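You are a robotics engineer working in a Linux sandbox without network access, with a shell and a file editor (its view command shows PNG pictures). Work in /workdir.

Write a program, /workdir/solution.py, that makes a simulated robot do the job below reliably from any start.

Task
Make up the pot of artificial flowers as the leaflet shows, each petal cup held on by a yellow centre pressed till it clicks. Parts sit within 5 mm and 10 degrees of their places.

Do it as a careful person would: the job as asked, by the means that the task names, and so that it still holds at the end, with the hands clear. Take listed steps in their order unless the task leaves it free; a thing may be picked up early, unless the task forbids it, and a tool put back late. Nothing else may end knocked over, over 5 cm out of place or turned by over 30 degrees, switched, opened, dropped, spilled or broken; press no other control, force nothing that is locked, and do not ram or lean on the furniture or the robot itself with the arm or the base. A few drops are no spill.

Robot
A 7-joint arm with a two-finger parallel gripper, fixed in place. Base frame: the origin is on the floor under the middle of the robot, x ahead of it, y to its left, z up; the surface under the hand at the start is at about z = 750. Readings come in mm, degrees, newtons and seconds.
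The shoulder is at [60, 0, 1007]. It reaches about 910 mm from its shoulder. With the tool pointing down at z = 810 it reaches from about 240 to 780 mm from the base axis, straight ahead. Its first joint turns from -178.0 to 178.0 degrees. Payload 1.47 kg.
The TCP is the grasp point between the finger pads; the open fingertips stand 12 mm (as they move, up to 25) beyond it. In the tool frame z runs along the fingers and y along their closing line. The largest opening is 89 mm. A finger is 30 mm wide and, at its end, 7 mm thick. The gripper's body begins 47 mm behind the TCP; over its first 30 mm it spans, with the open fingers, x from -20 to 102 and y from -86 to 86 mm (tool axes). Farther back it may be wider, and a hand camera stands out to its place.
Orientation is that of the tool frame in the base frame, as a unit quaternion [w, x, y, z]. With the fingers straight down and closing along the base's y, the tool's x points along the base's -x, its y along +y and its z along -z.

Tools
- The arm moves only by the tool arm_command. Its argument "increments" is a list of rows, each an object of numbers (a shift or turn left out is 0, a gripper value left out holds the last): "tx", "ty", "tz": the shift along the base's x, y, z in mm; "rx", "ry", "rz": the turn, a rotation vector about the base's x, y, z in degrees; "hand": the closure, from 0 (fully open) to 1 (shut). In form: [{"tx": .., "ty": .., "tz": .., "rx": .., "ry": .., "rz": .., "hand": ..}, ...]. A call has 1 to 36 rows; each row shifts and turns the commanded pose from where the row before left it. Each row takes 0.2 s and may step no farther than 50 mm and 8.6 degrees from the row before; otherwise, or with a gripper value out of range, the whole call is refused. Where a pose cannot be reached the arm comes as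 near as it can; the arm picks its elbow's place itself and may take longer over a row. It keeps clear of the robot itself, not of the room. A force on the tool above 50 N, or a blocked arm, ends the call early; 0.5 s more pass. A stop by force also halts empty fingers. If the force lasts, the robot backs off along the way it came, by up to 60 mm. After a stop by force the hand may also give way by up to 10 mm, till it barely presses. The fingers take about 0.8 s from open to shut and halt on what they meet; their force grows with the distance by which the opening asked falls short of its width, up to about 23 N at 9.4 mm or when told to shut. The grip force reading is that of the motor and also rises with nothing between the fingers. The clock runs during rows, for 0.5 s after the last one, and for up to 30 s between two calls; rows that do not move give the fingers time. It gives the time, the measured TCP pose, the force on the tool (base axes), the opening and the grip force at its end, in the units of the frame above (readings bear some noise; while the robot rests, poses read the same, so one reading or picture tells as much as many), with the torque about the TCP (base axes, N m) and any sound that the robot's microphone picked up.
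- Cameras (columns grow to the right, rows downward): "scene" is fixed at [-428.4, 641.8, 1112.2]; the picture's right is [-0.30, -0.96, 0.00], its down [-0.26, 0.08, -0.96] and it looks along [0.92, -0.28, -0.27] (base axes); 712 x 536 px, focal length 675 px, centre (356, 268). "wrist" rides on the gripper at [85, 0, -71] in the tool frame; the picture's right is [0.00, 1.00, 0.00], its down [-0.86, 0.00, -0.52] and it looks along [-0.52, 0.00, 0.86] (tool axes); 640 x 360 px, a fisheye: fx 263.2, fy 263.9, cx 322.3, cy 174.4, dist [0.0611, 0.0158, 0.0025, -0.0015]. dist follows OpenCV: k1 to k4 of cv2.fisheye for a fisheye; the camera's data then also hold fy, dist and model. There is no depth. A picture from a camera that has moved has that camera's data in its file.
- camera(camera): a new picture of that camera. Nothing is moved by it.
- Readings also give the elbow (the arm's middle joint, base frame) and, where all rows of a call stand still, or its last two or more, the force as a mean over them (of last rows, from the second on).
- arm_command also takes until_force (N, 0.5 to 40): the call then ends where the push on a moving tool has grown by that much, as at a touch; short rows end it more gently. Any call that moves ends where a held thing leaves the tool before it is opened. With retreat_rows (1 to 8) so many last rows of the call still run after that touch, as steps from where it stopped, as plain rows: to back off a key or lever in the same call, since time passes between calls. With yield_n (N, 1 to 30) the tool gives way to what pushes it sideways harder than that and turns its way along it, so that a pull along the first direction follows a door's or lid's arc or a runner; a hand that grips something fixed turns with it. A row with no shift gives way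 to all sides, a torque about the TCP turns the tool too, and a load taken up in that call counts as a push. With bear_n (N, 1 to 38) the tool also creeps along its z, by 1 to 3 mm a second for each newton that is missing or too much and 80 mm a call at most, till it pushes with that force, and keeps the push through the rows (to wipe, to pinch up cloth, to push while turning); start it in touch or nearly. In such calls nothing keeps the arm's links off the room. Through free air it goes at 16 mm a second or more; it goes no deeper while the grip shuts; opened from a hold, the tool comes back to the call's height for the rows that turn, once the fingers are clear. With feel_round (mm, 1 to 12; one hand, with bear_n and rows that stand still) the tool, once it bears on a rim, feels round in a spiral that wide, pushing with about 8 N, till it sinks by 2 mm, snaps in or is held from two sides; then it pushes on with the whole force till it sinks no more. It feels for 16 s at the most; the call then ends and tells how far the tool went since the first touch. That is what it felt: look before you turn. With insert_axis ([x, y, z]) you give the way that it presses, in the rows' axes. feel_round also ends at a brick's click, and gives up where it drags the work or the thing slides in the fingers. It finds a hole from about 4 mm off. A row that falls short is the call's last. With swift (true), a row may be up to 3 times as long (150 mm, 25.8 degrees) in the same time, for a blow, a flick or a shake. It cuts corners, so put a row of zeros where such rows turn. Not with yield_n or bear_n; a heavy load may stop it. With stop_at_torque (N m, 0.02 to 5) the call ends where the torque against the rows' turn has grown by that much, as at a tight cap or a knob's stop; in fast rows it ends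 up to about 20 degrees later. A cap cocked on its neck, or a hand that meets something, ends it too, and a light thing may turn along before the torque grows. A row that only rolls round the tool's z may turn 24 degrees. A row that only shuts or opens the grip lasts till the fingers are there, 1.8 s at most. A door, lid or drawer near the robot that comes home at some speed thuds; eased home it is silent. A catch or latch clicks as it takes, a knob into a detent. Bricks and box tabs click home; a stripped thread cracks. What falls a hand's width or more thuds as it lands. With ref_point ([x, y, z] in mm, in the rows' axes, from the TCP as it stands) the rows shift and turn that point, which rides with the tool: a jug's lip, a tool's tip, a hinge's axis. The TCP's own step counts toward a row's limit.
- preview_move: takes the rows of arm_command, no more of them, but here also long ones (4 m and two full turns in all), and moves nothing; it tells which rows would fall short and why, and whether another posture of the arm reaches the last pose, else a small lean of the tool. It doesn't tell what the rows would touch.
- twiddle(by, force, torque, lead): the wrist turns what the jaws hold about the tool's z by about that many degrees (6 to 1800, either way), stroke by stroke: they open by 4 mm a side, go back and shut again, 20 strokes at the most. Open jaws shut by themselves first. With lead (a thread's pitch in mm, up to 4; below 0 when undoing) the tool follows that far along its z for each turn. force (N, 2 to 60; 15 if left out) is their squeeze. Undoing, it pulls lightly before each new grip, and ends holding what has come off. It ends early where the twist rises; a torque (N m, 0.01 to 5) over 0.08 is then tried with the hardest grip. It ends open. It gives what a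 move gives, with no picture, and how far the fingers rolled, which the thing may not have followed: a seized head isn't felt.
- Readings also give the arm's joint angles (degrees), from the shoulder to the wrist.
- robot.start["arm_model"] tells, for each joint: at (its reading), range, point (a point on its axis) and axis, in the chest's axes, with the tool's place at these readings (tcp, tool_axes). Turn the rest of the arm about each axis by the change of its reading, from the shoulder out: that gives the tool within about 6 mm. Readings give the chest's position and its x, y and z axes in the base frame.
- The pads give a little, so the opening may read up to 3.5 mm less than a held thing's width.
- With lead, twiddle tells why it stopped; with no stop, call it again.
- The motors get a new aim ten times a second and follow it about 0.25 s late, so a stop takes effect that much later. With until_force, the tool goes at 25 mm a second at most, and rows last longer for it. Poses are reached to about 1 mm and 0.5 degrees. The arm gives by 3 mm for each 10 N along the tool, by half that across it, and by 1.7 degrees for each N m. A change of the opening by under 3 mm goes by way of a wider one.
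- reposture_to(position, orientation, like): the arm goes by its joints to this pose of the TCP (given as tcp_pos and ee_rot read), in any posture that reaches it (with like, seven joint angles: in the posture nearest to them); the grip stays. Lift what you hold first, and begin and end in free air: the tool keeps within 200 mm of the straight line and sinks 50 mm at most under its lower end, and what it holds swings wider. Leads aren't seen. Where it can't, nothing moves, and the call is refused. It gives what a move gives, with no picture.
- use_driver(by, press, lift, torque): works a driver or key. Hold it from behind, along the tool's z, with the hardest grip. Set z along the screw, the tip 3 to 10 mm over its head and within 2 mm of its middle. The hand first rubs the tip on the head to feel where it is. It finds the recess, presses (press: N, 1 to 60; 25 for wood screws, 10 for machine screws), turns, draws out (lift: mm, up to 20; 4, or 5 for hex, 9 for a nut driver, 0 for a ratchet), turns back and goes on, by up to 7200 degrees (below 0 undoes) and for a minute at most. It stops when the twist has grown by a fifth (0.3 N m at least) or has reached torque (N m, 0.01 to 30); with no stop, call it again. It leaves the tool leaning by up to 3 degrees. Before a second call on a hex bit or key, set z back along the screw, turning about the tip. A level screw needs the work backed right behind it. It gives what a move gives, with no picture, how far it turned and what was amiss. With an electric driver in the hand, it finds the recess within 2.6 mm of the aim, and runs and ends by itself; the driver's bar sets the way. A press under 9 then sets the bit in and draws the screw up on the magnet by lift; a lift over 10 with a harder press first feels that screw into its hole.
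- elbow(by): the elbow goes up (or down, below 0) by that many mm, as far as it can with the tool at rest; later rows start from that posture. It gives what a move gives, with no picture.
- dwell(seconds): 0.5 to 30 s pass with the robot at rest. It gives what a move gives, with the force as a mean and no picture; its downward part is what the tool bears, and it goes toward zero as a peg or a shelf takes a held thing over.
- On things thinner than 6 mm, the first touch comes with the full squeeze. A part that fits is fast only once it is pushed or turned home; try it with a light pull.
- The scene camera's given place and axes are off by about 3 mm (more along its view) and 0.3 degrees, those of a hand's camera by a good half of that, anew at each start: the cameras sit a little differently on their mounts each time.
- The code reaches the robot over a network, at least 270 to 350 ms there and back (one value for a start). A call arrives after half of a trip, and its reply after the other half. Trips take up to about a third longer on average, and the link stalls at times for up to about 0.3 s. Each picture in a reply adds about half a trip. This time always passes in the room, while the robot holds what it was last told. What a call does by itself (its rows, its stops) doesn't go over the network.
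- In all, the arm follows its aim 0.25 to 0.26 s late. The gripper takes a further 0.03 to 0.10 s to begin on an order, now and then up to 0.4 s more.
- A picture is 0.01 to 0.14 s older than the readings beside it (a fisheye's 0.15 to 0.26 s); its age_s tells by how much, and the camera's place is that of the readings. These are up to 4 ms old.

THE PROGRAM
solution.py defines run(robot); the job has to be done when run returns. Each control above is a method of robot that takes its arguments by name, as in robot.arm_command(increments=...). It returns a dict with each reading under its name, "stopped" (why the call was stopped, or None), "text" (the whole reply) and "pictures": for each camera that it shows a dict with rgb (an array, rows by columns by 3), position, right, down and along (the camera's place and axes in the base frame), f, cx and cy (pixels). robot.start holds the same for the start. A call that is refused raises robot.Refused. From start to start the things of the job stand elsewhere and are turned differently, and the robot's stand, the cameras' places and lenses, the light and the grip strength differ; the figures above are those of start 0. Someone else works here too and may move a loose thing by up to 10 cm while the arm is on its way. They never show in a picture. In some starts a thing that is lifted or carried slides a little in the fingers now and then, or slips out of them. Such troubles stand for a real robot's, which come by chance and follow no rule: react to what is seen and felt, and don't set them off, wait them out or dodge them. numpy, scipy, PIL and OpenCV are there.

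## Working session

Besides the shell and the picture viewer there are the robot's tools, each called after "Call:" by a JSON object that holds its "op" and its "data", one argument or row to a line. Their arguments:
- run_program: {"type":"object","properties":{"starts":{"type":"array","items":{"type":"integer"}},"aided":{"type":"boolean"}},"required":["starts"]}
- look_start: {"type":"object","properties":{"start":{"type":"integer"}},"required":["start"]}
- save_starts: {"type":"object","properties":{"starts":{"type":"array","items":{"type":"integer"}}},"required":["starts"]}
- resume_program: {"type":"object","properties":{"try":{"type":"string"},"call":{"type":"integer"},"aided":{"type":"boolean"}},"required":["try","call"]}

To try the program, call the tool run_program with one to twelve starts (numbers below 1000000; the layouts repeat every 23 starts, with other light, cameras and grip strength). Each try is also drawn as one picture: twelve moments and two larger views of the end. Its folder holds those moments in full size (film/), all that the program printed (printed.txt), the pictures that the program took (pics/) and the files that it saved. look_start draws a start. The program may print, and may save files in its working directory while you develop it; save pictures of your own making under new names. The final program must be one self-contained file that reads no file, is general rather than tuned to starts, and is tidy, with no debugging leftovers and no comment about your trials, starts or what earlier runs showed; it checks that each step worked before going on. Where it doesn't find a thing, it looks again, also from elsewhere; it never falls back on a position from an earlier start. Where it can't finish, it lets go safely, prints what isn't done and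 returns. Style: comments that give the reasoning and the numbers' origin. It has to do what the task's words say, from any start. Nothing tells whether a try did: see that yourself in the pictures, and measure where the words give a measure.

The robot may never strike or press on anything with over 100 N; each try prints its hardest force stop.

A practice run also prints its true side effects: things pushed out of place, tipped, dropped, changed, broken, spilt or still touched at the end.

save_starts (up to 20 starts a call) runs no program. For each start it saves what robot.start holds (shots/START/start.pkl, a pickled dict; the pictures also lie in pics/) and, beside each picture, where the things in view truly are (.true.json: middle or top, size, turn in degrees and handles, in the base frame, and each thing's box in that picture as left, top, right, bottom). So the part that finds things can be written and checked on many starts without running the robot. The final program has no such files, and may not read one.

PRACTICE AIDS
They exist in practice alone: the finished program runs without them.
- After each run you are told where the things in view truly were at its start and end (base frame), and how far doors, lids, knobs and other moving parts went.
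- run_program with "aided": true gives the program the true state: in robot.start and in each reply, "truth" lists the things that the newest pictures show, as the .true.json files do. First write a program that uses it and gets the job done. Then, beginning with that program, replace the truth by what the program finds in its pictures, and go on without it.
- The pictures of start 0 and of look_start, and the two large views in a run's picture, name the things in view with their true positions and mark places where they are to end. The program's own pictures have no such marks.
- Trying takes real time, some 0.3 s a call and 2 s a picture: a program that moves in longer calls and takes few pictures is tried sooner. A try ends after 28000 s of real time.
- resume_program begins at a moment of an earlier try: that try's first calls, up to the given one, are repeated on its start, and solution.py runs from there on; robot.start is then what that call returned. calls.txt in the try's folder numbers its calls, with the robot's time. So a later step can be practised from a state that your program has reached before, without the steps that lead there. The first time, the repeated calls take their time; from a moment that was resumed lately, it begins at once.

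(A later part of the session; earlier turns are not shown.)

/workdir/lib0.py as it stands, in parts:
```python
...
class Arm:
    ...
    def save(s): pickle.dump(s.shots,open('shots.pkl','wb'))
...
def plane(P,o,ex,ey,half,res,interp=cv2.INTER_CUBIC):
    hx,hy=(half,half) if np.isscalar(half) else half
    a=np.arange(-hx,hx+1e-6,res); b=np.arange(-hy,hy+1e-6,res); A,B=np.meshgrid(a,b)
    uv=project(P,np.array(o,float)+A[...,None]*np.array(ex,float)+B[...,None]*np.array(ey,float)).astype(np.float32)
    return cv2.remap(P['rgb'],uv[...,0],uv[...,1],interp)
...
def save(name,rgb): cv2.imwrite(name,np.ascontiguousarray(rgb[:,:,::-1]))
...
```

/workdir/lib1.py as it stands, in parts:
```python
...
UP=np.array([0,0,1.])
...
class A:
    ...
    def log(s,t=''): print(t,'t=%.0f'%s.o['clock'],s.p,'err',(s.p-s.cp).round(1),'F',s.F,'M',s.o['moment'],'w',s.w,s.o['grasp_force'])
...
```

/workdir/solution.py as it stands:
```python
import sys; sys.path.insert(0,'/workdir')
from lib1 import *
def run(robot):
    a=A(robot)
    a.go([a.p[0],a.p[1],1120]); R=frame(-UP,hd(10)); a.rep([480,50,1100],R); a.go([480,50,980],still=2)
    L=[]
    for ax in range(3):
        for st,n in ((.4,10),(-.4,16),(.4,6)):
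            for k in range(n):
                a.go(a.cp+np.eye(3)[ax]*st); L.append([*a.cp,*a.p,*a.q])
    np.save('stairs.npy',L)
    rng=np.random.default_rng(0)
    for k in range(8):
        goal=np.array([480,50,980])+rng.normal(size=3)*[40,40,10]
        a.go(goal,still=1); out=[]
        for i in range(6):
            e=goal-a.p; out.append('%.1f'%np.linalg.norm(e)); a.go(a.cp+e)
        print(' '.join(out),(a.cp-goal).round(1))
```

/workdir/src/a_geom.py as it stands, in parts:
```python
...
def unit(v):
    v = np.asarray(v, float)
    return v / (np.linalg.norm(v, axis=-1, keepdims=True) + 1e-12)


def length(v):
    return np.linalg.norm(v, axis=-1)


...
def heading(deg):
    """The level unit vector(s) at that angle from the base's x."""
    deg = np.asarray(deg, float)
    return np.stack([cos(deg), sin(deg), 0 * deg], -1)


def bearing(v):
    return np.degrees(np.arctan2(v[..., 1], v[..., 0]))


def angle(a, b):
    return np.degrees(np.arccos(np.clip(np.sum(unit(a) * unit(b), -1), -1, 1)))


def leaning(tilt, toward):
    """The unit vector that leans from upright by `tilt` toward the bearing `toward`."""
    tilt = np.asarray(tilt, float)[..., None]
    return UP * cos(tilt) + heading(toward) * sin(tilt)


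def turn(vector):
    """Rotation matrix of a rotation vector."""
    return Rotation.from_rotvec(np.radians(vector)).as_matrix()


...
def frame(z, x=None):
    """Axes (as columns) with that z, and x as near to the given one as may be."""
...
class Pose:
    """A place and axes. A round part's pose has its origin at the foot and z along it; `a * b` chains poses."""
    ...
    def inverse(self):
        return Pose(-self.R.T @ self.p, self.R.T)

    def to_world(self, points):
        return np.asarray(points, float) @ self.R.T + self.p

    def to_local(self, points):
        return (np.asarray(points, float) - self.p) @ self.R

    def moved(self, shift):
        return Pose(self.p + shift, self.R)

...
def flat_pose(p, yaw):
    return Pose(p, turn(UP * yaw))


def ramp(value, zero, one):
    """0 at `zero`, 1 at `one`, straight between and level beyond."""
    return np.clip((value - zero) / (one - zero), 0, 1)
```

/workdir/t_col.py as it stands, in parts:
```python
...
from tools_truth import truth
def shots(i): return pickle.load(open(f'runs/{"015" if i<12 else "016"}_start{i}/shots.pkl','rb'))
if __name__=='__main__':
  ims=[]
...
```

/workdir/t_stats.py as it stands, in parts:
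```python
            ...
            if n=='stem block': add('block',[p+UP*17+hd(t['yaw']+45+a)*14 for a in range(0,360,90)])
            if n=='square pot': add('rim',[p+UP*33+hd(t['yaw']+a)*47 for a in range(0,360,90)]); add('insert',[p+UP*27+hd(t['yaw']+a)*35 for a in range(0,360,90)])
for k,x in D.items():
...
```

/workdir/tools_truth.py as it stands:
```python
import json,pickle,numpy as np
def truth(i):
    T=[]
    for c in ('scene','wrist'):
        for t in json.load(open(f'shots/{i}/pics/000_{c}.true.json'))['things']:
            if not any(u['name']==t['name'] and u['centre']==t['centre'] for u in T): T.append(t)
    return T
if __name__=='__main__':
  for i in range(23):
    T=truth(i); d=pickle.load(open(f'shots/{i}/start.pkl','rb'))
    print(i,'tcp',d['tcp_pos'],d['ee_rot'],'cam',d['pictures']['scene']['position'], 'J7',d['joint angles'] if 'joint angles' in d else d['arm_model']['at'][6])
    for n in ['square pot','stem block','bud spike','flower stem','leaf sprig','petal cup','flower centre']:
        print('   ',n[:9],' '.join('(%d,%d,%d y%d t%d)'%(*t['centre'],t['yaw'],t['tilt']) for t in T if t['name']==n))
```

```bash
cd /workdir
cat > src/b_picture.py <<'EOF'


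# ---------------------------------------------------------------------------------------------------------- the hand

FULL_OPENING = 88.9
CAMERA_AT = np.array([85.0, 0.0, -71.0])        # in the tool frame, from the robot's description
CAMERA_PITCH = 31.1                             # its view leans this far from the tool's z, toward the fingers


def tip_reach(opening):
    """How far the fingertips stand beyond the TCP: they swing on 55 mm links, from 12 (open) to 25 (shut)."""
    return np.sqrt(55.0 ** 2 - (opening / 2 - 9.0) ** 2) - 30.0


def hand_boxes(opening):
    """The half of the hand at y >= 0, as boxes [low corner, high corner] in the tool frame. Pad, finger, knuckle and
    links are as the hand's camera shows them; body, camera and wrist as the scene camera does."""
    y, z = opening / 2, tip_reach(opening)
    return np.array([
        [[-16, y, z - 48], [16, y + 7, z]],
        [[-9, y + 7, z - 48], [9, y + 14, z - 11]],
        [[-13, y + 5, z - 55], [13, y + 20, z - 41]],
        [[-10, y, z - 70], [10, y + 34, z - 52]],
        [[-10, 0, z - 90], [10, y + 48, z - 63]],
        [[-27, 0, -77], [27, 53, -47]],
        [[-38, 0, -150], [38, 53, -70]],
        [[-58, 0, -125], [-33, 30, -84]],
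        [[72, 0, -108], [114, 18, -62]],
        [[36, 0, -138], [100, 12, -95]],
        [[-50, 0, -330], [50, 50, -150]]], float)


def box_corners(boxes):
    """The corners of each box and of its mirror image across the closing plane: (2 x boxes, 8, 3)."""
    high = np.array(list(np.ndindex(2, 2, 2)), bool)
    corners = np.where(high, boxes[:, None, 1], boxes[:, None, 0])
    return np.concatenate([corners, corners * [1, -1, 1]])


# ---------------------------------------------------------------------------------------------------------- pictures

GREEN, LIME, YELLOW, TAN, PALE, DARK, BARE = range(7)


def band(value, low, high, soft):
    return ramp(value, low - soft, low + soft) * ramp(value, high + soft, high - soft)


class Picture:
    """A picture of the hand's fisheye camera, as soft maps (0 to 255) of the colours that tell the things apart."""

    def __init__(self, data, tool, opening, white, mount):
        self.rgb = data["rgb"]
        self.tool = tool
        self.given = Pose(data["position"], np.array([data["right"], data["down"], data["along"]]).T)
        self.camera = self.given * mount
        self.focal = np.array([data["f"], data["fy"]], np.float32)
        self.middle = np.array([data["cx"], data["cy"]], np.float32)
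        self.dist = [float(k) for k in data["dist"]]
        self.size = np.array(self.rgb.shape[1::-1], np.float32)
        self.shown = self.clear_of_hand(opening)
        self.classify(white)

    def classify(self, white):
        """With the grey mat as white, ln(red/green) and ln(blue/green) are about the same in any light: foliage
        (-0.3 and less, -0.7), buds and cup discs (-0.15, -0.8), the spike's head (0, -0.9), centres (0.2, -1.3),
        holders (0.25, -0.4), petals (0, -0.15), the table (0.5, below -0.65)."""
        logs = np.log(cv2.GaussianBlur(self.rgb.astype(np.float32), (0, 0), 0.6) / np.float32(white) + 3)
        red, blue = logs[..., 0] - logs[..., 1], logs[..., 2] - logs[..., 1]
        maps = [ramp(red, -0.02, -0.24) * ramp(blue, -0.05, -0.3),
                band(red, -0.27, 0.09, 0.05) * ramp(blue, -0.25, -0.65),
                band(red, 0.09, 0.34, 0.07) * ramp(blue, -0.35, -1.0),
                band(red, 0.13, 0.38, 0.06) * band(blue, -0.65, -0.18, 0.1),
                band(red, -0.1, 0.1, 0.04) * band(blue, -0.5, -0.055, 0.035),
                1 - logs[..., 1] / 6,
                1 - ramp(red, 0.22, 0.42) * ramp(blue, -0.3, -0.6)]
        self.maps = (np.concatenate(maps) * 255).astype(np.uint8)

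    def clear_of_hand(self, opening):
        """Which pixels show the room: not the fingers, the gripper's body (the last 25 rows) or the lens's rim."""
        rows, columns = self.rgb.shape[:2]
        shown = np.zeros((rows, columns), np.uint8)
        cv2.circle(shown, (int(self.middle[0]), int(self.middle[1])), int(1.17 * self.focal[0]), 1, -1)
        shown[-25:] = 0
        for corners in box_corners(hand_boxes(opening)[:5]):
            outline = cv2.convexHull(self.project(self.tool.to_world(corners)))
            cv2.fillConvexPoly(shown, np.round(outline).astype(np.int32), 0)
        return cv2.erode(shown, np.ones((3, 3), np.uint8), borderValue=0).astype(bool)

    def pixels(self, local):
        """Where points, given in the camera's frame, fall in the picture (OpenCV's fisheye model)."""
        local = local.astype(np.float32)
        radius = np.hypot(local[..., 0], local[..., 1]) + 1e-6
        off = np.arctan2(radius, local[..., 2])
        square = np.minimum(off * off, 2.0)
        k1, k2, k3, k4 = self.dist
        scale = off * (1 + square * (k1 + square * (k2 + square * (k3 + square * k4)))) / radius
        return local[..., :2] * scale[..., None] * self.focal + self.middle

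    def project(self, points):
        return self.pixels(self.camera.to_local(points))

    def shows(self, points):
        at = np.clip(self.project(points) + 0.5, 0, self.size - 1).astype(int)
        return self.shown[at[..., 1], at[..., 0]]

    def read(self, colour, pixels):
        """The maps' values (0 to 1) at a table of pixels; `colour` is one map's number, or one for each column."""
        at = np.clip(pixels, 0, self.size - 1)
        at[..., 1] += colour * self.size[1]
        return cv2.remap(self.maps, at, None, cv2.INTER_LINEAR) * np.float32(1 / 255)
EOF
cat > src/c_parts.py <<'EOF'


# ---------------------------------------------------------------------------------------------------------- the things

TABLE_Z = 750.0
MAT_Z = 758.0


class Edges:
    """An outline as pairs of points, one just inside and one just outside. A pair scores 1 where its colour is at the
    inner point alone; the logarithmic DARK map scores that for a step of about 1 to 2 in brightness."""

    def __init__(self, inner, outer, colour, weight):
        self.inner, self.outer = inner, outer
        self.colour = np.broadcast_to(colour, len(inner))
        self.weight = np.broadcast_to(weight, len(inner))

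    @staticmethod
    def across(points, normals, slack, colour, weight=1.0):
        return Edges(points - normals * slack, points + normals * slack, colour, weight)

    @staticmethod
    def joined(parts):
        return Edges(*(np.concatenate([getattr(part, name) for part in parts])
                       for name in ("inner", "outer", "colour", "weight")))

    def only(self, keep):
        return Edges(self.inner[keep], self.outer[keep], self.colour[keep], self.weight[keep])


def ring_edges(middle, radius, slack, colour, weight=1.0, count=12):
    out = heading(np.arange(count) * 360 / count)
    return Edges(middle + out * max(radius - slack, 0), middle + out * (radius + slack), colour, weight)


def square_sides(half, span, count):
    """Points along the four sides of a square, within `span` of each side's middle, and their outward normals."""
    out = np.repeat(heading([0, 90, 180, 270]), count, 0)
    along = np.tile(np.linspace(-span, span, count), 4)[:, None]
    return out * half + np.cross(UP, out) * along, out


def box_balls(half, height, step=6.0):
    """Small balls (x, y, z, radius) over the sides and top of a square box."""
    across = np.linspace(1 - half, half - 1, int(2 * half / step) + 2)
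    grid = np.stack(np.meshgrid(across, across, np.linspace(1, height - 1, int(height / step) + 2)), -1).reshape(-1, 3)
    skin = grid[(np.abs(grid[:, :2]).max(1) > half - 1.1) | (grid[:, 2] > height - 1.1)]
    return np.c_[skin, np.ones(len(skin))]


def shell_balls(profile, ball, step=5.0):
    """Balls of one size that line a solid of revolution, given as (height, radius) pairs."""
    heights, radii = np.array(profile, float).T
    balls = []
    for s in np.linspace(heights[0] + ball / 2, heights[-1] - ball / 2, int(np.ptp(heights) / step) + 2):
        radius = np.interp(s, heights, radii)
        count = int(2 * np.pi * (radius - ball) / step) + 1 if radius > ball else 1
        points = heading(np.arange(count) * 360 / count) * max(radius - ball, 0) + UP * s
        balls.append(np.c_[points, np.full(count, min(ball, radius))])
    return np.concatenate(balls)


class Kind:
    """What a kind of thing looks like (`edges`) and the room it takes (`balls`). All sizes were measured in close
    pictures of the hand's camera. `middle` is the height of the point that a fit turns it about."""
    round = False
    symmetry = 90.0

    def __init__(self, name, height, middle, balls):
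        self.name, self.height, self.middle, self.balls = name, height, middle, balls


class Rod(Kind):
    """A round part made of convex pieces: (colour, weight, profile as (height, radius) pairs)."""
    round = True

    def __init__(self, name, middle, pieces):
        self.pieces = [(colour, weight, np.array(profile, float)) for colour, weight, profile in pieces]
        balls = np.concatenate([shell_balls(profile, 3.0, 4.0) for _, _, profile in self.pieces])
        super().__init__(name, self.pieces[-1][2][-1, 0], middle, balls)

    def radius(self, heights):
        return np.max([np.interp(heights, *profile.T, left=0, right=0) for _, _, profile in self.pieces], 0)

    def edges(self, eye, slack):
        """The silhouette from `eye`, which lies in the part's x-z plane."""
        parts = []
        for colour, weight, profile in self.pieces:
            low, high = profile[0, 0], profile[-1, 0]
            heights = np.linspace(low + 2, high - 2, int((high - low) / 6) + 2)
            radii = np.interp(heights, *profile.T)[:, None]
            for side in heading([90, 270]):
                axis = heights[:, None] * UP
                parts.append(Edges(axis + side * np.maximum(radii - slack, 0), axis + side * (radii + slack),
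                                   colour, weight))
            # At the two ends, the outline is the piece's farthest point in each direction across the view.
            view = unit(UP * (low + high) / 2 - eye)
            around = np.array([-60, -30, 0, 30, 60, 120, 150, 180, 210, 240.0])[:, None]
            normals = cos(around) * np.cross(view, heading(90)) + sin(around) * heading(90)
            level = normals * [1, 1, 0]
            far = profile[np.argmax(normals[:, 2:] * profile[:, 0] + length(level)[:, None] * profile[:, 1], 1)]
            parts.append(Edges.across(far[:, :1] * UP + unit(level) * far[:, 1:], normals, slack, colour, weight))
        edges = Edges.joined(parts)
        return edges.only(~self.covers(edges.outer, eye))

    def covers(self, points, eye):
        """Whether the part itself lies on the line of sight to each point."""
        heights = np.arange(0, self.height + 0.1, 1.0)
        sight = (points - eye)[:, None]
        hits = eye + sight * ((heights - eye[2]) / (sight[..., 2] + 1e-6))[..., None]
        return (length(hits[..., :2]) < self.radius(heights)).any(1)


class Sprig(Rod):
    LEAVES = np.array([[46, 4], [58, 11], [72, 20], [86, 25.0]])

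    def __init__(self):
        super().__init__("leaf sprig", 66.0, [(GREEN, 1.0, [(0, 1.3), (3, 2.9), (46, 2.9)]),
                                              (LIME, 1.0, [(84, 4.5), (89, 6), (98, 6), (105, 2.5)])])
        self.core = self.balls
        self.balls = np.concatenate([self.core, shell_balls(self.LEAVES, 4.0, 7.0)])

    def edges(self, eye, slack):
        """The leaves have no steady outline: they count as green near the axis and nothing green well beyond it."""
        heights = np.tile(np.arange(54, 80, 6.0), 2)[:, None]
        sides = np.repeat(heading([90, 270]), len(heights) // 2, 0) * np.interp(heights, *self.LEAVES.T)
        leaves = Edges(heights * UP + 0.35 * sides, heights * UP + sides + unit(sides) * 9, GREEN, 0.7)
        solid = super().edges(eye, slack)
        return Edges.joined([solid.only(np.abs(solid.outer[:, 2] - 66) > 22), leaves])


class Cup(Kind):
    round = True
    FLOOR, DISC, HOLE = 6.0, 8.5, 2.25          # height of the green disc inside the cup, its radius, its hole's
    WALL = np.array([[0, 9], [4, 17], [10, 22], [18, 24.5], [24, 24.0]])

    def __init__(self):
        super().__init__("petal cup", 24.0, self.FLOOR, shell_balls(self.WALL, 2.5))

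    def edges(self, eye, slack):
        floor = Edges.joined([ring_edges(UP * self.FLOOR, self.DISC, slack, LIME, count=24),
                              ring_edges(UP * self.FLOOR, self.HOLE, min(slack, 2), DARK)])
        # The near petals hide what is seen through the wall below their notches, at a height of 17 mm.
        sight = unit(eye - floor.outer)
        crossing = floor.outer + sight * (17 - self.FLOOR) / np.maximum(sight[:, 2:], 0.05)
        return Edges.joined([floor.only(length(crossing[:, :2]) < 22), self.outside(eye, slack)])

    def outside(self, eye, slack):
        """The silhouette of the wall, which its six petals make wavy by about 2 mm."""
        view = unit(UP * 12 - eye)
        around = np.arange(0, 360, 15.0)[:, None]
        normals = cos(around) * np.cross(view, heading(90)) + sin(around) * heading(90)
        level = normals * [1, 1, 0]
        wall = np.minimum(self.WALL, [21, 23.5])
        far = wall[np.argmax(normals[:, 2:] * wall[:, 0] + length(level)[:, None] * wall[:, 1], 1)]
        return Edges.across(far[:, :1] * UP + unit(level) * far[:, 1:], normals, slack + 1.5, PALE, 0.7)


class Box(Kind):
    def __init__(self, name, half, height, colour):
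        super().__init__(name, height, height, box_balls(half, height))
        self.half, self.colour = half, colour

    def edges(self, eye, slack):
        """A side's lower edge bounds the box where that side is seen, else its upper edge does."""
        points, out = square_sides(self.half, 0.75 * self.half, 6)
        hidden = (out @ eye < self.half)[:, None]
        return Edges.across(points + UP * self.height * hidden, out, slack, self.colour)


class Block(Box):
    PITCH, BORE, DEPTH = 20.0, 3.95, 28.0
    CORNERS = [(1, 1), (-1, 1), (-1, -1), (1, -1)]
    SIDES = [(1, 0), (0, 1), (-1, 0), (0, -1)]
    MIDDLE = [(0, 0)]

    def __init__(self):
        super().__init__("stem block", 29.0, 34.0, GREEN)

    def hole(self, key):
        """A hole's mouth and axis in the block's frame. As in the leaflet, the corner holes lean outward by 30 degrees
        and the side holes by 15."""
        mouth = np.array([key[0] * self.PITCH, key[1] * self.PITCH, self.height])
        return Pose(mouth, frame(leaning(15.0 * (abs(key[0]) + abs(key[1])), bearing(mouth))))

    def holes(self, slack, keys=None):
        parts = []
        for key in self.CORNERS + self.SIDES + self.MIDDLE if keys is None else keys:
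            hole = self.hole(key)
            rim = hole.to_world(heading(np.arange(0, 360, 36.0)) * self.BORE)
            rim -= hole.z * (rim[:, 2:] - self.height) / hole.z[2]
            parts.append(Edges.across(rim, unit(rim - hole.p), min(slack, 3.5), DARK))
        return parts

    def edges(self, eye, slack):
        return Edges.joined([super().edges(eye, slack)] + self.holes(slack))


class Pot(Box):
    INSERT, INSERT_TOP, POCKET_FLOOR = 42.0, 60.0, 44.0

    def __init__(self):
        super().__init__("pot", 49.0, 66.0, PALE)
        rounded = length(np.maximum(np.abs(self.balls[:, :2]) - 33, 0)) < 18
        self.balls = self.balls[rounded & (np.abs(self.balls[:, :2]).max(1) > 30)]

    def edges(self, eye, slack):
        """The green insert in its white rim. From a slant the near rim, 3 mm farther out, hides the insert's edge."""
        points, out = square_sides(self.INSERT, 28, 10)
        behind_rim = (out @ eye - self.INSERT > 0.5 * (eye[2] - self.INSERT_TOP))[:, None]
        points = points + UP * self.INSERT_TOP + (out * 3 + UP * (self.height - self.INSERT_TOP)) * behind_rim
        return Edges.across(points, out, slack, GREEN)


class Sheet(Kind):
    """A rectangle that stands out from the wooden table; its x runs away from the robot."""

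    def __init__(self, name, corners, sides):
        super().__init__(name, 0.0, 0.0, np.zeros((0, 4)))
        self.corners, self.sides = np.array(corners, float), sides

    def edges(self, eye, slack):
        parts = []
        for side, count in self.sides:
            a, b = self.corners[side], self.corners[(side + 1) % 4]
            points = a + (b - a) * np.linspace(0.06, 0.94, count)[:, None]
            parts.append(Edges.across(points, unit((a + b) / 2 - self.corners.mean(0)), slack, BARE))
        return Edges.joined(parts)


SHAFT = [(0, 1.3), (3, 2.85)]
STEM = Rod("flower stem", 110.0, [(GREEN, 1.0, SHAFT + [(100, 2.85)]),
                                  (GREEN, 1.5, [(100.5, 3.2), (109, 7), (113, 7)]),
                                  (GREEN, 1.5, [(113, 2), (124.5, 2), (126, 1.1)])])
SPIKE = Rod("bud spike", 147.0, [(GREEN, 1.0, SHAFT + [(121, 2.85)]),
                                 (LIME, 1.0, [(121, 3), (127, 8), (162, 8), (172, 2.5)])])
CENTRE = Rod("flower centre", 12.0, [(YELLOW, 1.0, [(0, 6.1), (22, 6.1), (25, 4.5)])])
SPRIG, CUP, BLOCK, POT = Sprig(), Cup(), Block(), Pot()
HOLDER = Box("holder", 12.0, 32.0, TAN)
HOLDER_FLOOR = 4.0                              # a stem's foot stands this high in its holder
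MAT_HALF = np.array([166.0, 320.0])
MAT = Sheet("mat", np.c_[MAT_HALF * [[-1, -1], [1, -1], [1, 1], [-1, 1]], np.zeros(4)],
            [(0, 10), (1, 20), (2, 10), (3, 20)])
LEAFLET_HALF, LEAFLET_LEAN, LEAFLET_SLOPE = 200.0, 26.0, 300.0
LEAFLET = Sheet("leaflet", [[0, -LEAFLET_HALF, 0], leaning(LEAFLET_LEAN, 0) * 60 + [0, -LEAFLET_HALF, 0],
                            leaning(LEAFLET_LEAN, 0) * 60 + [0, LEAFLET_HALF, 0], [0, LEAFLET_HALF, 0]],
                [(0, 5), (2, 5), (3, 30)])


class Thing:
    """One thing of the job. `sunk` is the length from its foot that a holder or a hole hides; `home` its place in the
    finished pot, once it is there."""

    def __init__(self, kind, pose, score=1.0, sunk=0.0):
        self.kind, self.pose, self.score, self.sunk = kind, pose, score, sunk
        self.home = None

    @property
    def middle(self):
        return self.pose.along(self.kind.middle)

    @property
    def tilt(self):
        return angle(self.pose.z, UP)

    def edges(self, eye, slack):
        edges = self.kind.edges(eye, slack)
        return edges.only(edges.inner[:, 2] > self.sunk + 2) if self.sunk else edges

    def balls(self):
        return np.c_[self.pose.to_world(self.kind.balls[:, :3]), self.kind.balls[:, 3]]
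EOF
cat > src/d_fit.py <<'EOF'


# ---------------------------------------------------------------------------------------------------------- fitting

RANDOM = np.random.default_rng(0)


def climb(score, start, spread, rounds, count):
    """Cross-entropy search: draw candidates, keep the best sixth, draw the next ones like those."""
    mean, cover = start, spread
    for _ in range(rounds):
        drawn = mean + RANDOM.standard_normal((count, len(mean))) @ np.linalg.cholesky(cover).T
        drawn[0] = mean
        best = drawn[np.argsort(-score(drawn))[:count // 6]]
        mean = best.mean(0)
        cover = 0.75 * np.atleast_2d(np.cov(best.T)) + 0.25 * cover + 1e-8 * np.eye(len(mean))
    return mean, cover


class Outline:
    """A thing's edges as some pictures should show them, ready to score many poses near the present one. `slack` is the
    half width of the edges in pixels."""

    def __init__(self, thing, pictures, slack):
        self.round, self.views = thing.kind.round, []
        for picture in pictures:
            eye = picture.camera.p
            pose = Pose(thing.pose.p, frame(thing.pose.z, eye - thing.pose.p)) if self.round else thing.pose
            edges = thing.edges(pose.to_local(eye), slack * length(eye - thing.middle) / picture.focal[0])
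            keep = picture.shows(pose.to_world(edges.inner)) & picture.shows(pose.to_world(edges.outer))
            if keep.sum() > 0.25 * len(keep):
                self.views.append((picture, edges.only(keep)))
        self.weight = sum(edges.weight.sum() for _, edges in self.views)

    def score(self, places, axes, cameras=None):
        """The share (up to 1) of the outline that the pictures bear out, for each pose."""
        total = np.zeros(len(places))
        for number, (picture, edges) in enumerate(self.views):
            at, look = cameras[number] if cameras else (picture.camera.p, picture.camera.R)
            turned = frame(axes[..., 2], at - places) if self.round else axes
            seen = np.swapaxes(turned, -1, -2) @ look
            origin = (places - at)[:, None] @ look
            inner, outer = (picture.read(edges.colour, picture.pixels(points @ seen + origin))
                            for points in (edges.inner, edges.outer))
            step = inner - outer
            total += np.where(edges.colour == DARK, np.tanh(step * 10), step) @ edges.weight
        return total / max(self.weight, 1.0)


def shifts(size, axes=np.eye(3)):
    return np.c_[np.atleast_2d(axes) * size, 0 * np.atleast_2d(axes)]


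def turns(size, axes=np.eye(3)):
    return np.c_[0 * np.atleast_2d(axes), np.atleast_2d(axes) * size]


def level_moves(shift, yaw):
    return np.r_[shifts(shift, np.eye(3)[:2]), turns(yaw, UP)]


def free_moves(thing, shift, tilt):
    return np.r_[shifts(shift), turns(tilt, thing.pose.R.T[:2])]


def fit(thing, pictures, moves, pivot=None, slacks=(4.0, 2.0, 1.0), pull=0.003):
    """Moves the thing to where its outline suits the pictures best, and returns that score. Each row of `moves` is one
    way that it may be off (a shift and a turn about `pivot`), of about the size expected. A slight `pull` toward the
    present pose settles what the pictures leave open."""
    start = thing.pose
    pivot = thing.middle if pivot is None else pivot

    def poses(amounts):
        steps = amounts @ moves
        turned = turn(steps[:, 3:])
        return pivot + steps[:, :3] + turned @ (start.p - pivot), turned @ start.R

    mean, cover = np.zeros(len(moves)), np.eye(len(moves))
    for slack in slacks:
        outline = Outline(thing, pictures, slack)
        if not outline.views:
            break
        mean, cover = climb(lambda amounts: outline.score(*poses(amounts)) - pull * (amounts ** 2).sum(1),
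                            mean, cover, 5, 40 + 16 * len(moves))
        cover = cover * 2
        thing.pose = Pose(*(each[0] for each in poses(mean[None])))
    thing.score = match(thing, pictures)
    return thing.score


def match(thing, pictures, slack=2.0):
    return Outline(thing, pictures, slack).score(thing.pose.p[None], thing.pose.R[None])[0]
EOF
cat > build.py <<'EOF'
import glob,sys
src=''.join(open(f).read() for f in sorted(glob.glob('/workdir/src/*.py')))
open('/workdir/core.py','w').write(src)
if len(sys.argv)>1:
    if sys.argv[1]=='dev': src+=open('/workdir/dev_tail.py').read()
    open('/workdir/solution.py','w').write(src)
print(len(src.splitlines()),'lines')
EOF
cat > tl.py <<'EOF'
from core import *
import core,pickle,time
from tools_truth import truth
from lib0 import save,plane,onz,facing
def shots(i): return pickle.load(open(f'runs/{"015" if i<12 else "016"}_start{i}/shots.pkl','rb'))
def pic(P,white=(1,1,.92),mount=None): return Picture(P,Pose(P['tcp'],P['R']),P.get('w',88.8),white,mount or Pose([0,0,0]))
def draw(p,things,scale=2,box=None,slack=0.):
    im=cv2.resize(np.clip((p.rgb/255.)**.75*255,0,255).astype(np.uint8),None,fx=scale,fy=scale,interpolation=cv2.INTER_CUBIC)
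    for t in things:
        eye=p.camera.p; pose=Pose(t.pose.p,frame(t.pose.z,eye-t.pose.p)) if t.kind.round else t.pose
        e=t.edges(pose.to_local(eye),.3); X=pose.to_world((e.inner+e.outer)/2)
        for (u,v),s in zip((p.project(X)+.5)*scale-.5,p.shows(X)):
            if abs(u)<9999 and abs(v)<9999: cv2.circle(im,(int(round(u)),int(round(v))),1,(255,0,255) if s else (0,128,255),-1)
    if box is not None:
        u,v=(p.project(np.array(box[0],float))*scale).astype(int); h=box[1]*scale
        im=np.pad(im,((3*h,3*h),(3*h,3*h),(0,0)))[np.clip(v,-h,im.shape[0]+h)+2*h:,np.clip(u,-h,im.shape[1]+h)+2*h:][:2*h,:2*h]
    return np.ascontiguousarray(im)
def sheet(ims,n,name='v/a.png'):
    h=max(i.shape[0] for i in ims); w=max(i.shape[1] for i in ims)
    ims=[np.pad(i,((0,h-i.shape[0]+2),(0,w-i.shape[1]+2),(0,0))) for i in ims]
    while len(ims)%n: ims.append(ims[0]*0)
    save(name,np.vstack([np.hstack(ims[k:k+n]) for k in range(0,len(ims),n)]))
def label(im,t): cv2.putText(im,str(t),(3,14),0,.5,(255,255,0),1); return im
EOF
python build.py && python -c "
from tl import *
S=shots(3); t=time.time(); p=pic(S[6],(.98,1,.93)); print(time.time()-t)
ims=[p.rgb*(.4+.6*p.shown[...,None])]+[np.repeat(p.maps[k*360:k*360+360,:,None],3,2) for k in range(7)]
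S=pickle.load(open('runs/008_start7/shots.pkl','rb')); q=pic(S[7]); ims.append(np.where(q.shown[...,None],q.rgb,q.rgb+np.uint8([80,0,0])))
sheet([i.astype(np.uint8) for i in ims],3)
"
```

```text
602 lines
0.021389245986938477
```

View /workdir/v/a.png

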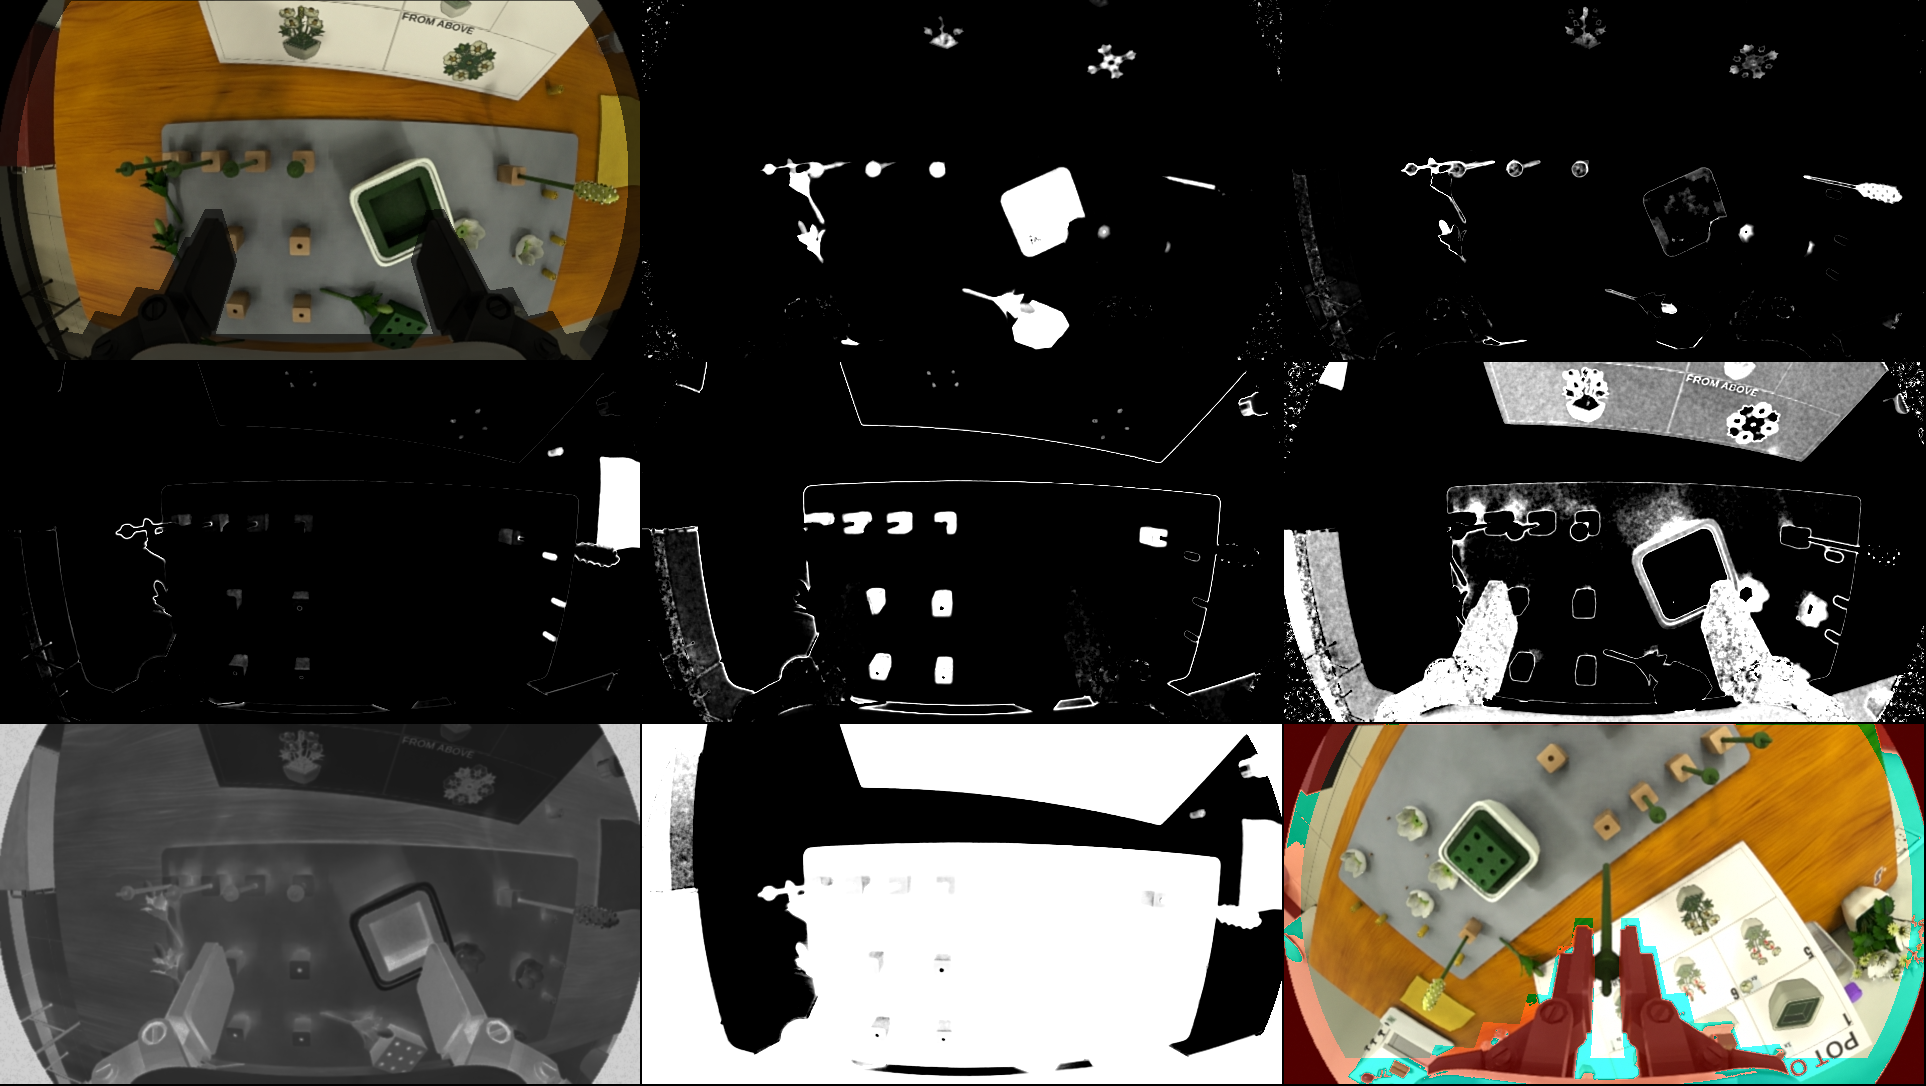

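```bash
cd /workdir && cat > src/e_find.py <<'EOF'


# ---------------------------------------------------------------------------------------------------------- finding

def top_view(pictures, colour, points):
    """One colour's map over a table of level points: the mean of the pictures, the near ones counting most."""
    total, weights = np.zeros(points.shape[:2]), np.zeros(points.shape[:2])
    for picture in pictures:
        weight = picture.shows(points) * (300 / length(points - picture.camera.p)) ** 4
        total += weight * picture.read(colour, picture.project(points))
        weights += weight
    return total / (weights + 1e-6), weights > 0


def level_grid(pose, xs, ys):
    return pose.to_world(np.stack(np.meshgrid(xs, ys, [0.0], indexing="ij"), -1)[:, :, 0])


def find_mat(pictures):
    """The mat: a rectangle without wood just inside its edge and with wood just outside. None if none shows."""
    step = 5.0
    points = level_grid(Pose(UP * MAT_Z), np.arange(-500, 1000, step), np.arange(-1000, 1000, step))
    bare, seen = top_view(pictures, BARE, points)
    bare = np.where(seen, bare, 0.5).astype(np.float32)
    best = (-1.0, None)
    for yaw in np.arange(-90, 90, 2.5):
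        reach = np.arange(-390, 391, step)
        beyond = (np.abs(level_grid(flat_pose(0 * UP, -yaw), reach, reach)[..., :2]) - MAT_HALF).max(-1)
        inside, outside = np.abs(beyond + 14) < 12, np.abs(beyond - 12) < 10
        scores = cv2.filter2D(bare, -1, (inside / inside.sum() - outside / outside.sum()).astype(np.float32))
        if scores.max() > best[0]:
            place = points[np.unravel_index(scores.argmax(), scores.shape)]
            best = (scores.max(), flat_pose(place, yaw + 180 * (heading(yaw) @ place < 0)))
    mat = Thing(MAT, best[1])
    return mat if fit(mat, pictures, level_moves(6, 1.5)) > 0.55 else None


def mat_colour(pictures, mat):
    """The mat's red, green and blue, with green as 1. It is grey, so this is the light's and the camera's cast."""
    points = level_grid(mat.pose, np.arange(-150, 150, 8.0), np.arange(-300, 300, 8.0)).reshape(-1, 3)
    colours = []
    for picture in pictures:
        at = np.round(picture.project(points[picture.shows(points)])).astype(int)
        colours.append(picture.rgb[at[:, 1], at[:, 0]] + 0.5)
    colours = np.concatenate(colours)
    colours = colours[colours[:, 1] > 0.85 * np.median(colours[:, 1])]
    return np.median(colours / colours[:, 1:2], 0)


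def nearest(pictures, point, count):
    showing = [picture for picture in pictures if picture.shows(point)]
    return sorted(showing, key=lambda picture: length(picture.camera.p - point))[:count]


# How each kind may rest: (tilt, its spread, most height above the ground). Sprigs may lean on other things.
RESTS = {POT: [(0, 0, 0)], BLOCK: [(0, 0, 0)], HOLDER: [(0, 0, 0)],
         SPRIG: [(78, 5, 0), (85, 25, 14)], STEM: [(88, 2, 0), (85, 18, 15)], SPIKE: [(88, 2, 0), (85, 15, 15)],
         CUP: [(0, 0, 0), (30, 12, 2)], CENTRE: [(0, 0, 0), (90, 0, 0)]}
# What shows of it from above: (colour, heights above the mat, size of the patch, least mean of the map there).
SIGNS = {POT: (GREEN, [60], 60, 0.5), BLOCK: (GREEN, [34], 44, 0.6), HOLDER: (TAN, [28], 16, 0.45),
         SPRIG: (GREEN, [18], 22, 0.35), STEM: (GREEN, [3], 10, 0.35), SPIKE: (LIME, [4], 14, 0.4),
         CUP: (LIME, [6], 12, 0.2), CENTRE: (YELLOW, [3], 10, 0.25)}
LEAST_SCORE = {POT: 0.55, BLOCK: 0.45, HOLDER: 0.35, SPRIG: 0.4, STEM: 0.45, SPIKE: 0.45, CUP: 0.25, CENTRE: 0.4}


class Scene:
    """What is known of the table: the mat, the leaflet and the things."""

    def __init__(self, mat):
        self.mat, self.leaflet, self.things = mat, None, []

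    def all(self, kind):
        return [thing for thing in self.things if thing.kind is kind]

    def loose(self, kind):
        return [thing for thing in self.all(kind) if thing.home is None]

    def beyond_mat(self, points):
        return (np.abs(self.mat.pose.to_local(points)[..., :2]) - MAT_HALF).max(-1)

    def ground(self, points):
        return np.where(self.beyond_mat(points) < 0, MAT_Z, TABLE_Z)

    def before_leaflet(self, points):
        """How far points are from the leaflet, taken as a wedge 200 mm deep behind its leaning face."""
        x, y, z = np.moveaxis(self.leaflet.pose.to_local(points), -1, 0)
        return np.max([z * sin(LEAFLET_LEAN) - x * cos(LEAFLET_LEAN), np.abs(y) - LEAFLET_HALF,
                       z - LEAFLET_SLOPE * cos(LEAFLET_LEAN), x - 200], 0)

    def find_leaflet(self, pictures):
        """The leaflet stands behind the mat. Where it doesn't show, the whole strip behind the mat is kept off."""
        behind = self.mat.pose * Pose([MAT_HALF[0] + 60, 0, TABLE_Z - MAT_Z])
        tries = [Thing(LEAFLET, behind.moved(behind.R[:, 1] * side)) for side in (-70, 0, 70)]
        for leaflet in tries:
            fit(leaflet, pictures, np.r_[shifts(25, behind.R.T[:2]), turns(5, UP)], slacks=(20, 8, 2))
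        self.leaflet = max(tries, key=lambda leaflet: leaflet.score)
        if self.leaflet.score < 0.4:
            self.leaflet.pose = behind.moved(behind.R[:, 0] * -40)

    def signs(self, kind, pictures, near=None):
        """Places that have the kind's colour, best first: within 150 mm of the mat, or 140 mm of `near`."""
        colour, heights, size, least = SIGNS[kind]
        step, places = 2.5, []
        if near is None:
            plane, half = self.mat.pose, MAT_HALF + 150
        else:
            plane, half = Pose([near[0], near[1], MAT_Z], self.mat.pose.R), (140, 140)
        for height in heights:
            points = level_grid(plane.moved(UP * height), *(np.arange(-h, h, step) for h in half))
            shown, _ = top_view(pictures, colour, points)
            patch = ndimage.uniform_filter(shown, int(size / step) | 1)
            around = ndimage.uniform_filter(shown, int(3 * size / step) | 1)
            patch = ndimage.gaussian_filter(patch - around, 1)
            peaks = (patch == ndimage.maximum_filter(patch, int(size / step) | 1)) & (patch > least * 0.6)
            peaks &= self.before_leaflet(points) > -12
            places += zip(patch[peaks], points[peaks])
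        return [place for _, place in sorted(places, key=lambda found: -found[0])]

    def resting(self, kind, place, rest, count):
        """Random poses in which the kind may rest with its middle about over `place`: their feet and axes."""
        tilt, spread, raised = rest
        axes = frame(leaning(np.abs(tilt + spread * RANDOM.standard_normal(count)), RANDOM.uniform(0, 360, count)))
        if not kind.round:
            axes = turn(UP * RANDOM.uniform(0, 90, (count, 1)))
        middles = place + RANDOM.standard_normal((count, 3)) * SIGNS[kind][2] / 6
        sparse = kind.balls[::max(len(kind.balls) // 60, 1)]
        lowest = (axes[:, 2] @ (sparse[:, :3] - UP * kind.middle).T - sparse[:, 3]).min(1)
        middles[:, 2] = self.ground(middles) - (lowest if tilt else -kind.middle) + RANDOM.uniform(0, raised, count)
        return middles - axes[..., 2] * kind.middle, axes

    def rest_moves(self, thing, size=1.0):
        """The ways in which the pose of a resting thing may be off."""
        if not thing.kind.round:
            return np.r_[level_moves(3 * size, 4 * size), shifts(0.7 * size, UP)]
        if thing.kind is CENTRE:
            moves = np.r_[shifts(3 * size, np.eye(3)[:2]), shifts(1.5 * size, UP)]
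            return np.r_[moves, turns(10 * size, UP)] if thing.tilt > 45 else moves
        return free_moves(thing, 3 * size, (8 if thing.kind is CUP else 4) * size)

    def explain(self, kind, place, pictures):
        """The thing of that kind that suits the pictures best at a place."""
        views, tries = nearest(pictures, place, 4), []
        for rest in RESTS[kind]:
            feet, axes = self.resting(kind, place, rest, 1500 if kind.height > 100 else 200)
            scores = Outline(Thing(kind, Pose(feet[0], axes[0])), views, 4.0).score(feet, axes)
            best = scores.argmax()
            if scores[best] > 0.5 * LEAST_SCORE[kind]:
                tries.append(Thing(kind, Pose(feet[best], axes[best])))
                fit(tries[-1], views, self.rest_moves(tries[-1]), slacks=(3.0, 1.5))
        return max(tries, key=lambda thing: thing.score, default=None)

    def taken(self, kind, place):
        """Whether a known thing accounts for what shows at a place."""
        for thing in self.things:
            local = thing.pose.to_local(place)
            if thing.kind in (POT, BLOCK) and np.abs(local[:2]).max() < thing.kind.half:
                return True
            if thing.kind is kind and length(thing.middle - place) < 11:
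                return True
        return False

    def find(self, kind, pictures, count, near=None):
        """Adds up to `count` things of a kind that are not known yet, and returns them."""
        places = [place for place in self.signs(kind, pictures, near) if not self.taken(kind, place)]
        tries = [self.explain(kind, place, pictures) for place in places[:2 * count + 6]]
        found = []
        for thing in sorted(filter(None, tries), key=lambda thing: -thing.score):
            if len(found) < count and thing.score > LEAST_SCORE[kind] and not self.taken(kind, thing.middle):
                found.append(thing)
                self.things.append(thing)
        return found

    def find_standing(self, pictures):
        """Adds the stems and the spike that stand in holders."""
        for holder in self.all(HOLDER):
            foot = holder.pose.along(HOLDER_FLOOR)
            if any(length(thing.pose.p - foot) < 12 for thing in self.all(STEM) + self.all(SPIKE)):
                continue
            views = nearest(pictures, foot + UP * 100, 4)
            tries = [Thing(kind, Pose(foot), sunk=HOLDER.height - HOLDER_FLOOR + 6) for kind in (STEM, SPIKE)]
            for thing in tries:
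                fit(thing, views, np.r_[shifts(1.5, np.eye(3)[:2]), turns(1.0, np.eye(3)[:2])], slacks=(3.0, 1.5))
            best = max(tries, key=lambda thing: thing.score)
            if best.score > 0.4:
                self.things.append(best)
EOF
python build.py && cat > t_find.py <<'EOF'
from tl import *
import sys
WANT=[(POT,1),(BLOCK,1),(HOLDER,9),(SPRIG,4),(CUP,4),(CENTRE,4)]
def survey(i):
    S=shots(i); mat=find_mat([pic(S[0])]); m0=mat.score; w=mat_colour([pic(S[0])],mat)
    ps=[pic(s,w) for s in S]; fit(mat,ps,level_moves(3,.7)); sc=Scene(mat); sc.find_leaflet(ps)
    for k,n in WANT: sc.find(k,ps,n)
    sc.find_standing(ps); sc.m0=m0
    return sc,ps
NAMES={POT:'square pot',BLOCK:'stem block',SPRIG:'leaf sprig',CUP:'petal cup',CENTRE:'flower centre',STEM:'flower stem',SPIKE:'bud spike'}
if __name__=='__main__':
  for i in map(int,sys.argv[1:]):
    t0=time.process_time(); sc,ps=survey(i); T=truth(i)
    lf=sc.mat.pose.inverse()*sc.leaflet.pose
    s='%d %.0fs mat %.2f/%.2f lf %.2f (%d,%d,%d) H%d:%.2f'%(i,time.process_time()-t0,sc.m0,sc.mat.score,sc.leaflet.score,*lf.p[:2],lf.yaw,len(sc.all(HOLDER)),min(h.score for h in sc.all(HOLDER)))
    for k,n in NAMES.items():
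        s+=' |'+k.name.split()[-1][:3]
        for th in sc.all(k):
            c=th.pose.along(k.height/2); t=min([t for t in T if t['name']==n],key=lambda t:length(c-t['centre'])); d=length(c-t['centre'])
            s+=' %d'%(th.score*100)
            if k is CENTRE: s+='L' if th.tilt>45 else ''
            if k is not CENTRE or d<20:
                if d>3: s+='(d%d)'%d
                if abs(th.tilt-t['tilt'])>6: s+='(t%d/%d)'%(th.tilt,t['tilt'])
    print(s,flush=True)
    pickle.dump([(t.kind.name,t.pose.p,t.pose.R,t.score,t.sunk) for t in [sc.mat,sc.leaflet]+sc.things],open(f'v/scene{i}.pkl','wb'))
EOF
export OMP_NUM_THREADS=1 OPENBLAS_NUM_THREADS=1; (python t_find.py $(seq 0 11) > v/o1.txt 2>&1 & python t_find.py $(seq 12 22) > v/o2.txt 2>&1; wait); cat v/o1.txt v/o2.txt
```

```text
787 lines
0 5s mat 0.83/0.83 lf 0.79 (234,30,0) H9:0.59 |pot 78(d3) |blo 89(d3) |spr 90(d3) 89(d4) 87(d4) 80(d3) |cup 73(d3)(t6/0) 73(d3) 71(d3)(t6/0) 68(d3) |cen 93(d3) 92 91 89 |ste 57(d3) 45 65(d3) |spi 69
1 5s mat 0.89/0.83 lf 0.81 (227,80,-5) H9:0.59 |pot 70 |blo 96 |spr 92(d4) 84(d3) 81 75 |cup 74 72(d3) 69 67(d4)(t10/0) |cen 97 97 95 87 |ste 59 68 60 51 |spi 71
2 6s mat 0.93/0.83 lf 0.77 (239,-68,1) H9:0.71 |pot |blo 94(d3) |spr 90(d4) 84(d4) 83(d4) 80(d4) |cup 74(d3) 61(d5) 58(d3) 29(d328)(t11/37) |cen 97 95 90(d3) 84 |ste 55(d3) 55(d3) 66(d4) 53(d4) |spi 66
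3 5s mat 0.74/0.76 lf 0.85 (224,11,-4) H9:0.73 |pot 77 |blo 94 |spr 94 93 91 64(d3) |cup 75 69 67(t7/0) 65(t8/0) |cen 97 97 96 95 |ste 66 66 78 62 |spi 76
4 5s mat 0.91/0.87 lf 0.82 (238,-21,4) H9:0.56 |pot 74 |blo 94 |spr 92 81 72(d3) 62 |cup 71(d3) 69(d3) 62(d3) 55(d3) |cen 97 95 95 94(d3) |ste 58 49 66 |spi 72
5 5s mat 0.83/0.79 lf 0.82 (229,-49,-1) H9:0.57 |pot 80(d3) |blo 96(d3) |spr 92(d4) 90(d3) 81 74(d3) |cup 76(d4) 75 74(d3)(t6/0) 70(d3) |cen 97 95(d3) 93 93 |ste 64(d3) 59(d3) 76(d3) 49(d3) |spi 73
6 5s mat 0.77/0.76 lf 0.83 (234,-21,-4) H9:0.60 |pot 76 |blo 90 |spr 91 91 81 73(d5)(t63/70) |cup 73 70 69(t15/0) 47(t16/24) |cen 96L 95 93 93 |ste 54 47 68 |spi 62
7 5s mat 0.86/0.85 lf 0.86 (248,29,-2) H9:0.75 |pot 67 |blo 91 |spr 91 87 80 70 |cup 72 72 70 68 |cen 96 96 95 94 |ste 61 64(d3) 77 46(d3) |spi 73
8 4s mat 0.87/0.88 lf 0.76 (202,-41,0) H9:0.64 |pot 85 |blo 96 |spr 92 91 91 90 |cup 74 70 58 54(t8/0) |cen 98 96 95 92L |ste 74 57 56 |spi 74
Traceback (most recent call last):
  File "/workdir/t_find.py", line 13, in <module>
    t0=time.process_time(); sc,ps=survey(i); T=truth(i)
                                  ~~~~~~^^^
  File "/workdir/t_find.py", line 5, in survey
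    S=shots(i); mat=find_mat([pic(S[0])]); m0=mat.score; w=mat_colour([pic(S[0])],mat)
                                              ^^^^^^^^^
AttributeError: 'NoneType' object has no attribute 'score'
12 5s mat 0.87/0.82 lf 0.84 (206,10,-6) H9:0.56 |pot 84 |blo 97 |spr 93 92 89 85 |cup 76 75(d3)(t7/0) 71 59(d3) |cen 97 93 92 91 |ste 70 58 81 47(d3) |spi 69
13 5s mat 0.75/0.73 lf 0.86 (242,-14,4) H9:0.45 |pot 71 |blo 96 |spr 92 92 68 67 |cup 77 72(t7/0) 71(d3)(t8/0) 69(t7/1) |cen 96 96 93 92 |ste 76 57 76 43 |spi 74
14 5s mat 0.69/0.63 lf 0.78 (222,-49,9) H9:0.60 |pot 68(d4) |blo 91(d3) |spr 90(d4) 89(d4) 83(d3) 81(d4) |cup 71(d5) 66(d6)(t13/0) 66(d5) 57(d4)(t7/17) |cen 97 96 94 69(d3) |ste 75(d3) 72(d3) 82(d4) 54(d3) |spi 73(d3)
15 5s mat 0.71/0.70 lf 0.80 (237,19,-11) H9:0.68 |pot 60 |blo 94 |spr 85 80 79 60 |cup 73 71(d3) 63(d4)(t14/0) 58(d3)(t6/0) |cen 96 94(d3) 93 93 |ste 67 62 76 48 |spi 71
16 5s mat 0.83/0.81 lf 0.73 (234,26,-4) H9:0.53 |pot 86 |blo 96 |spr 93 92 91 90 |cup 75 74 67(d3) 56 |cen 98 98 94 91 |ste 65 75 81 48 |spi 74
17 5s mat 0.84/0.80 lf 0.81 (225,8,-8) H9:0.58 |pot 86 |blo 96 |spr 96 89 81 76 |cup 73 73(t8/0) 57 53 |cen 99 97 96 90L |ste 63 73 84 50(d3) |spi 68
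18 4s mat 0.88/0.85 lf 0.87 (213,-37,1) H9:0.54 |pot 75 |blo 96 |spr 94 92 92 72 |cup 75 74 74 73(t9/0) |cen 98 95L 95 91 |ste 67 61 79 49 |spi 75
19 5s mat 0.77/0.76 lf 0.84 (251,-23,8) H9:0.40 |pot 64 |blo 95 |spr 92 92 91 69 |cup 74 71 70(d4)(t9/0) 59 |cen 97 94(d3) 90 90 |ste 66 52 72 |spi 73
20 4s mat 0.84/0.73 lf 0.79 (210,35,1) H9:0.45 |pot 87(d3) |blo 94(d4) |spr 92(d5) 91(d5) 80(d5) 70(d4) |cup 75(d4) 74(d5) 65(d3) 57(d4) |cen 96(d3) 96 94 93 |ste 62 46 63 44 |spi 71(d3)
21 4s mat 0.59/0.75 lf 0.78 (246,41,0) H9:0.62 |pot 85 |blo 96 |spr 88(d3) 86 72 68 |cup 74 73 63 54 |cen 88 88(d3) 87 87 |ste 60 63 67(d3) 62 |spi 64
22 5s mat 0.98/0.85 lf 0.78 (208,-46,-2) H9:0.73 |pot |blo 93 |spr 93 92(d3) 91(d3) 83(d3) |cup 69(d3) 68 63(d3) 59(d4) |cen 93 90 87 80L |ste 51 53 58 50 |spi 65
```

```bash
cd /workdir && cat > t_v.py <<'EOF'
from t_find import *
sc,ps=survey(2)
ims=[draw(ps[k],sc.things+[sc.mat,sc.leaflet],1.5) for k in (2,7)]
p=ps[2]; ims+=[cv2.resize(np.repeat(p.maps[k*360:k*360+360,:,None],3,2),None,fx=1.5,fy=1.5) for k in (0,1)]
q=pic(shots(9)[0]); ims+=[draw(q,[],1.5),cv2.resize(np.repeat(q.maps[6*360:,:,None],3,2),None,fx=1.5,fy=1.5)]
sheet(ims,2)
EOF
python t_v.py
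```

```text
(no output)
```

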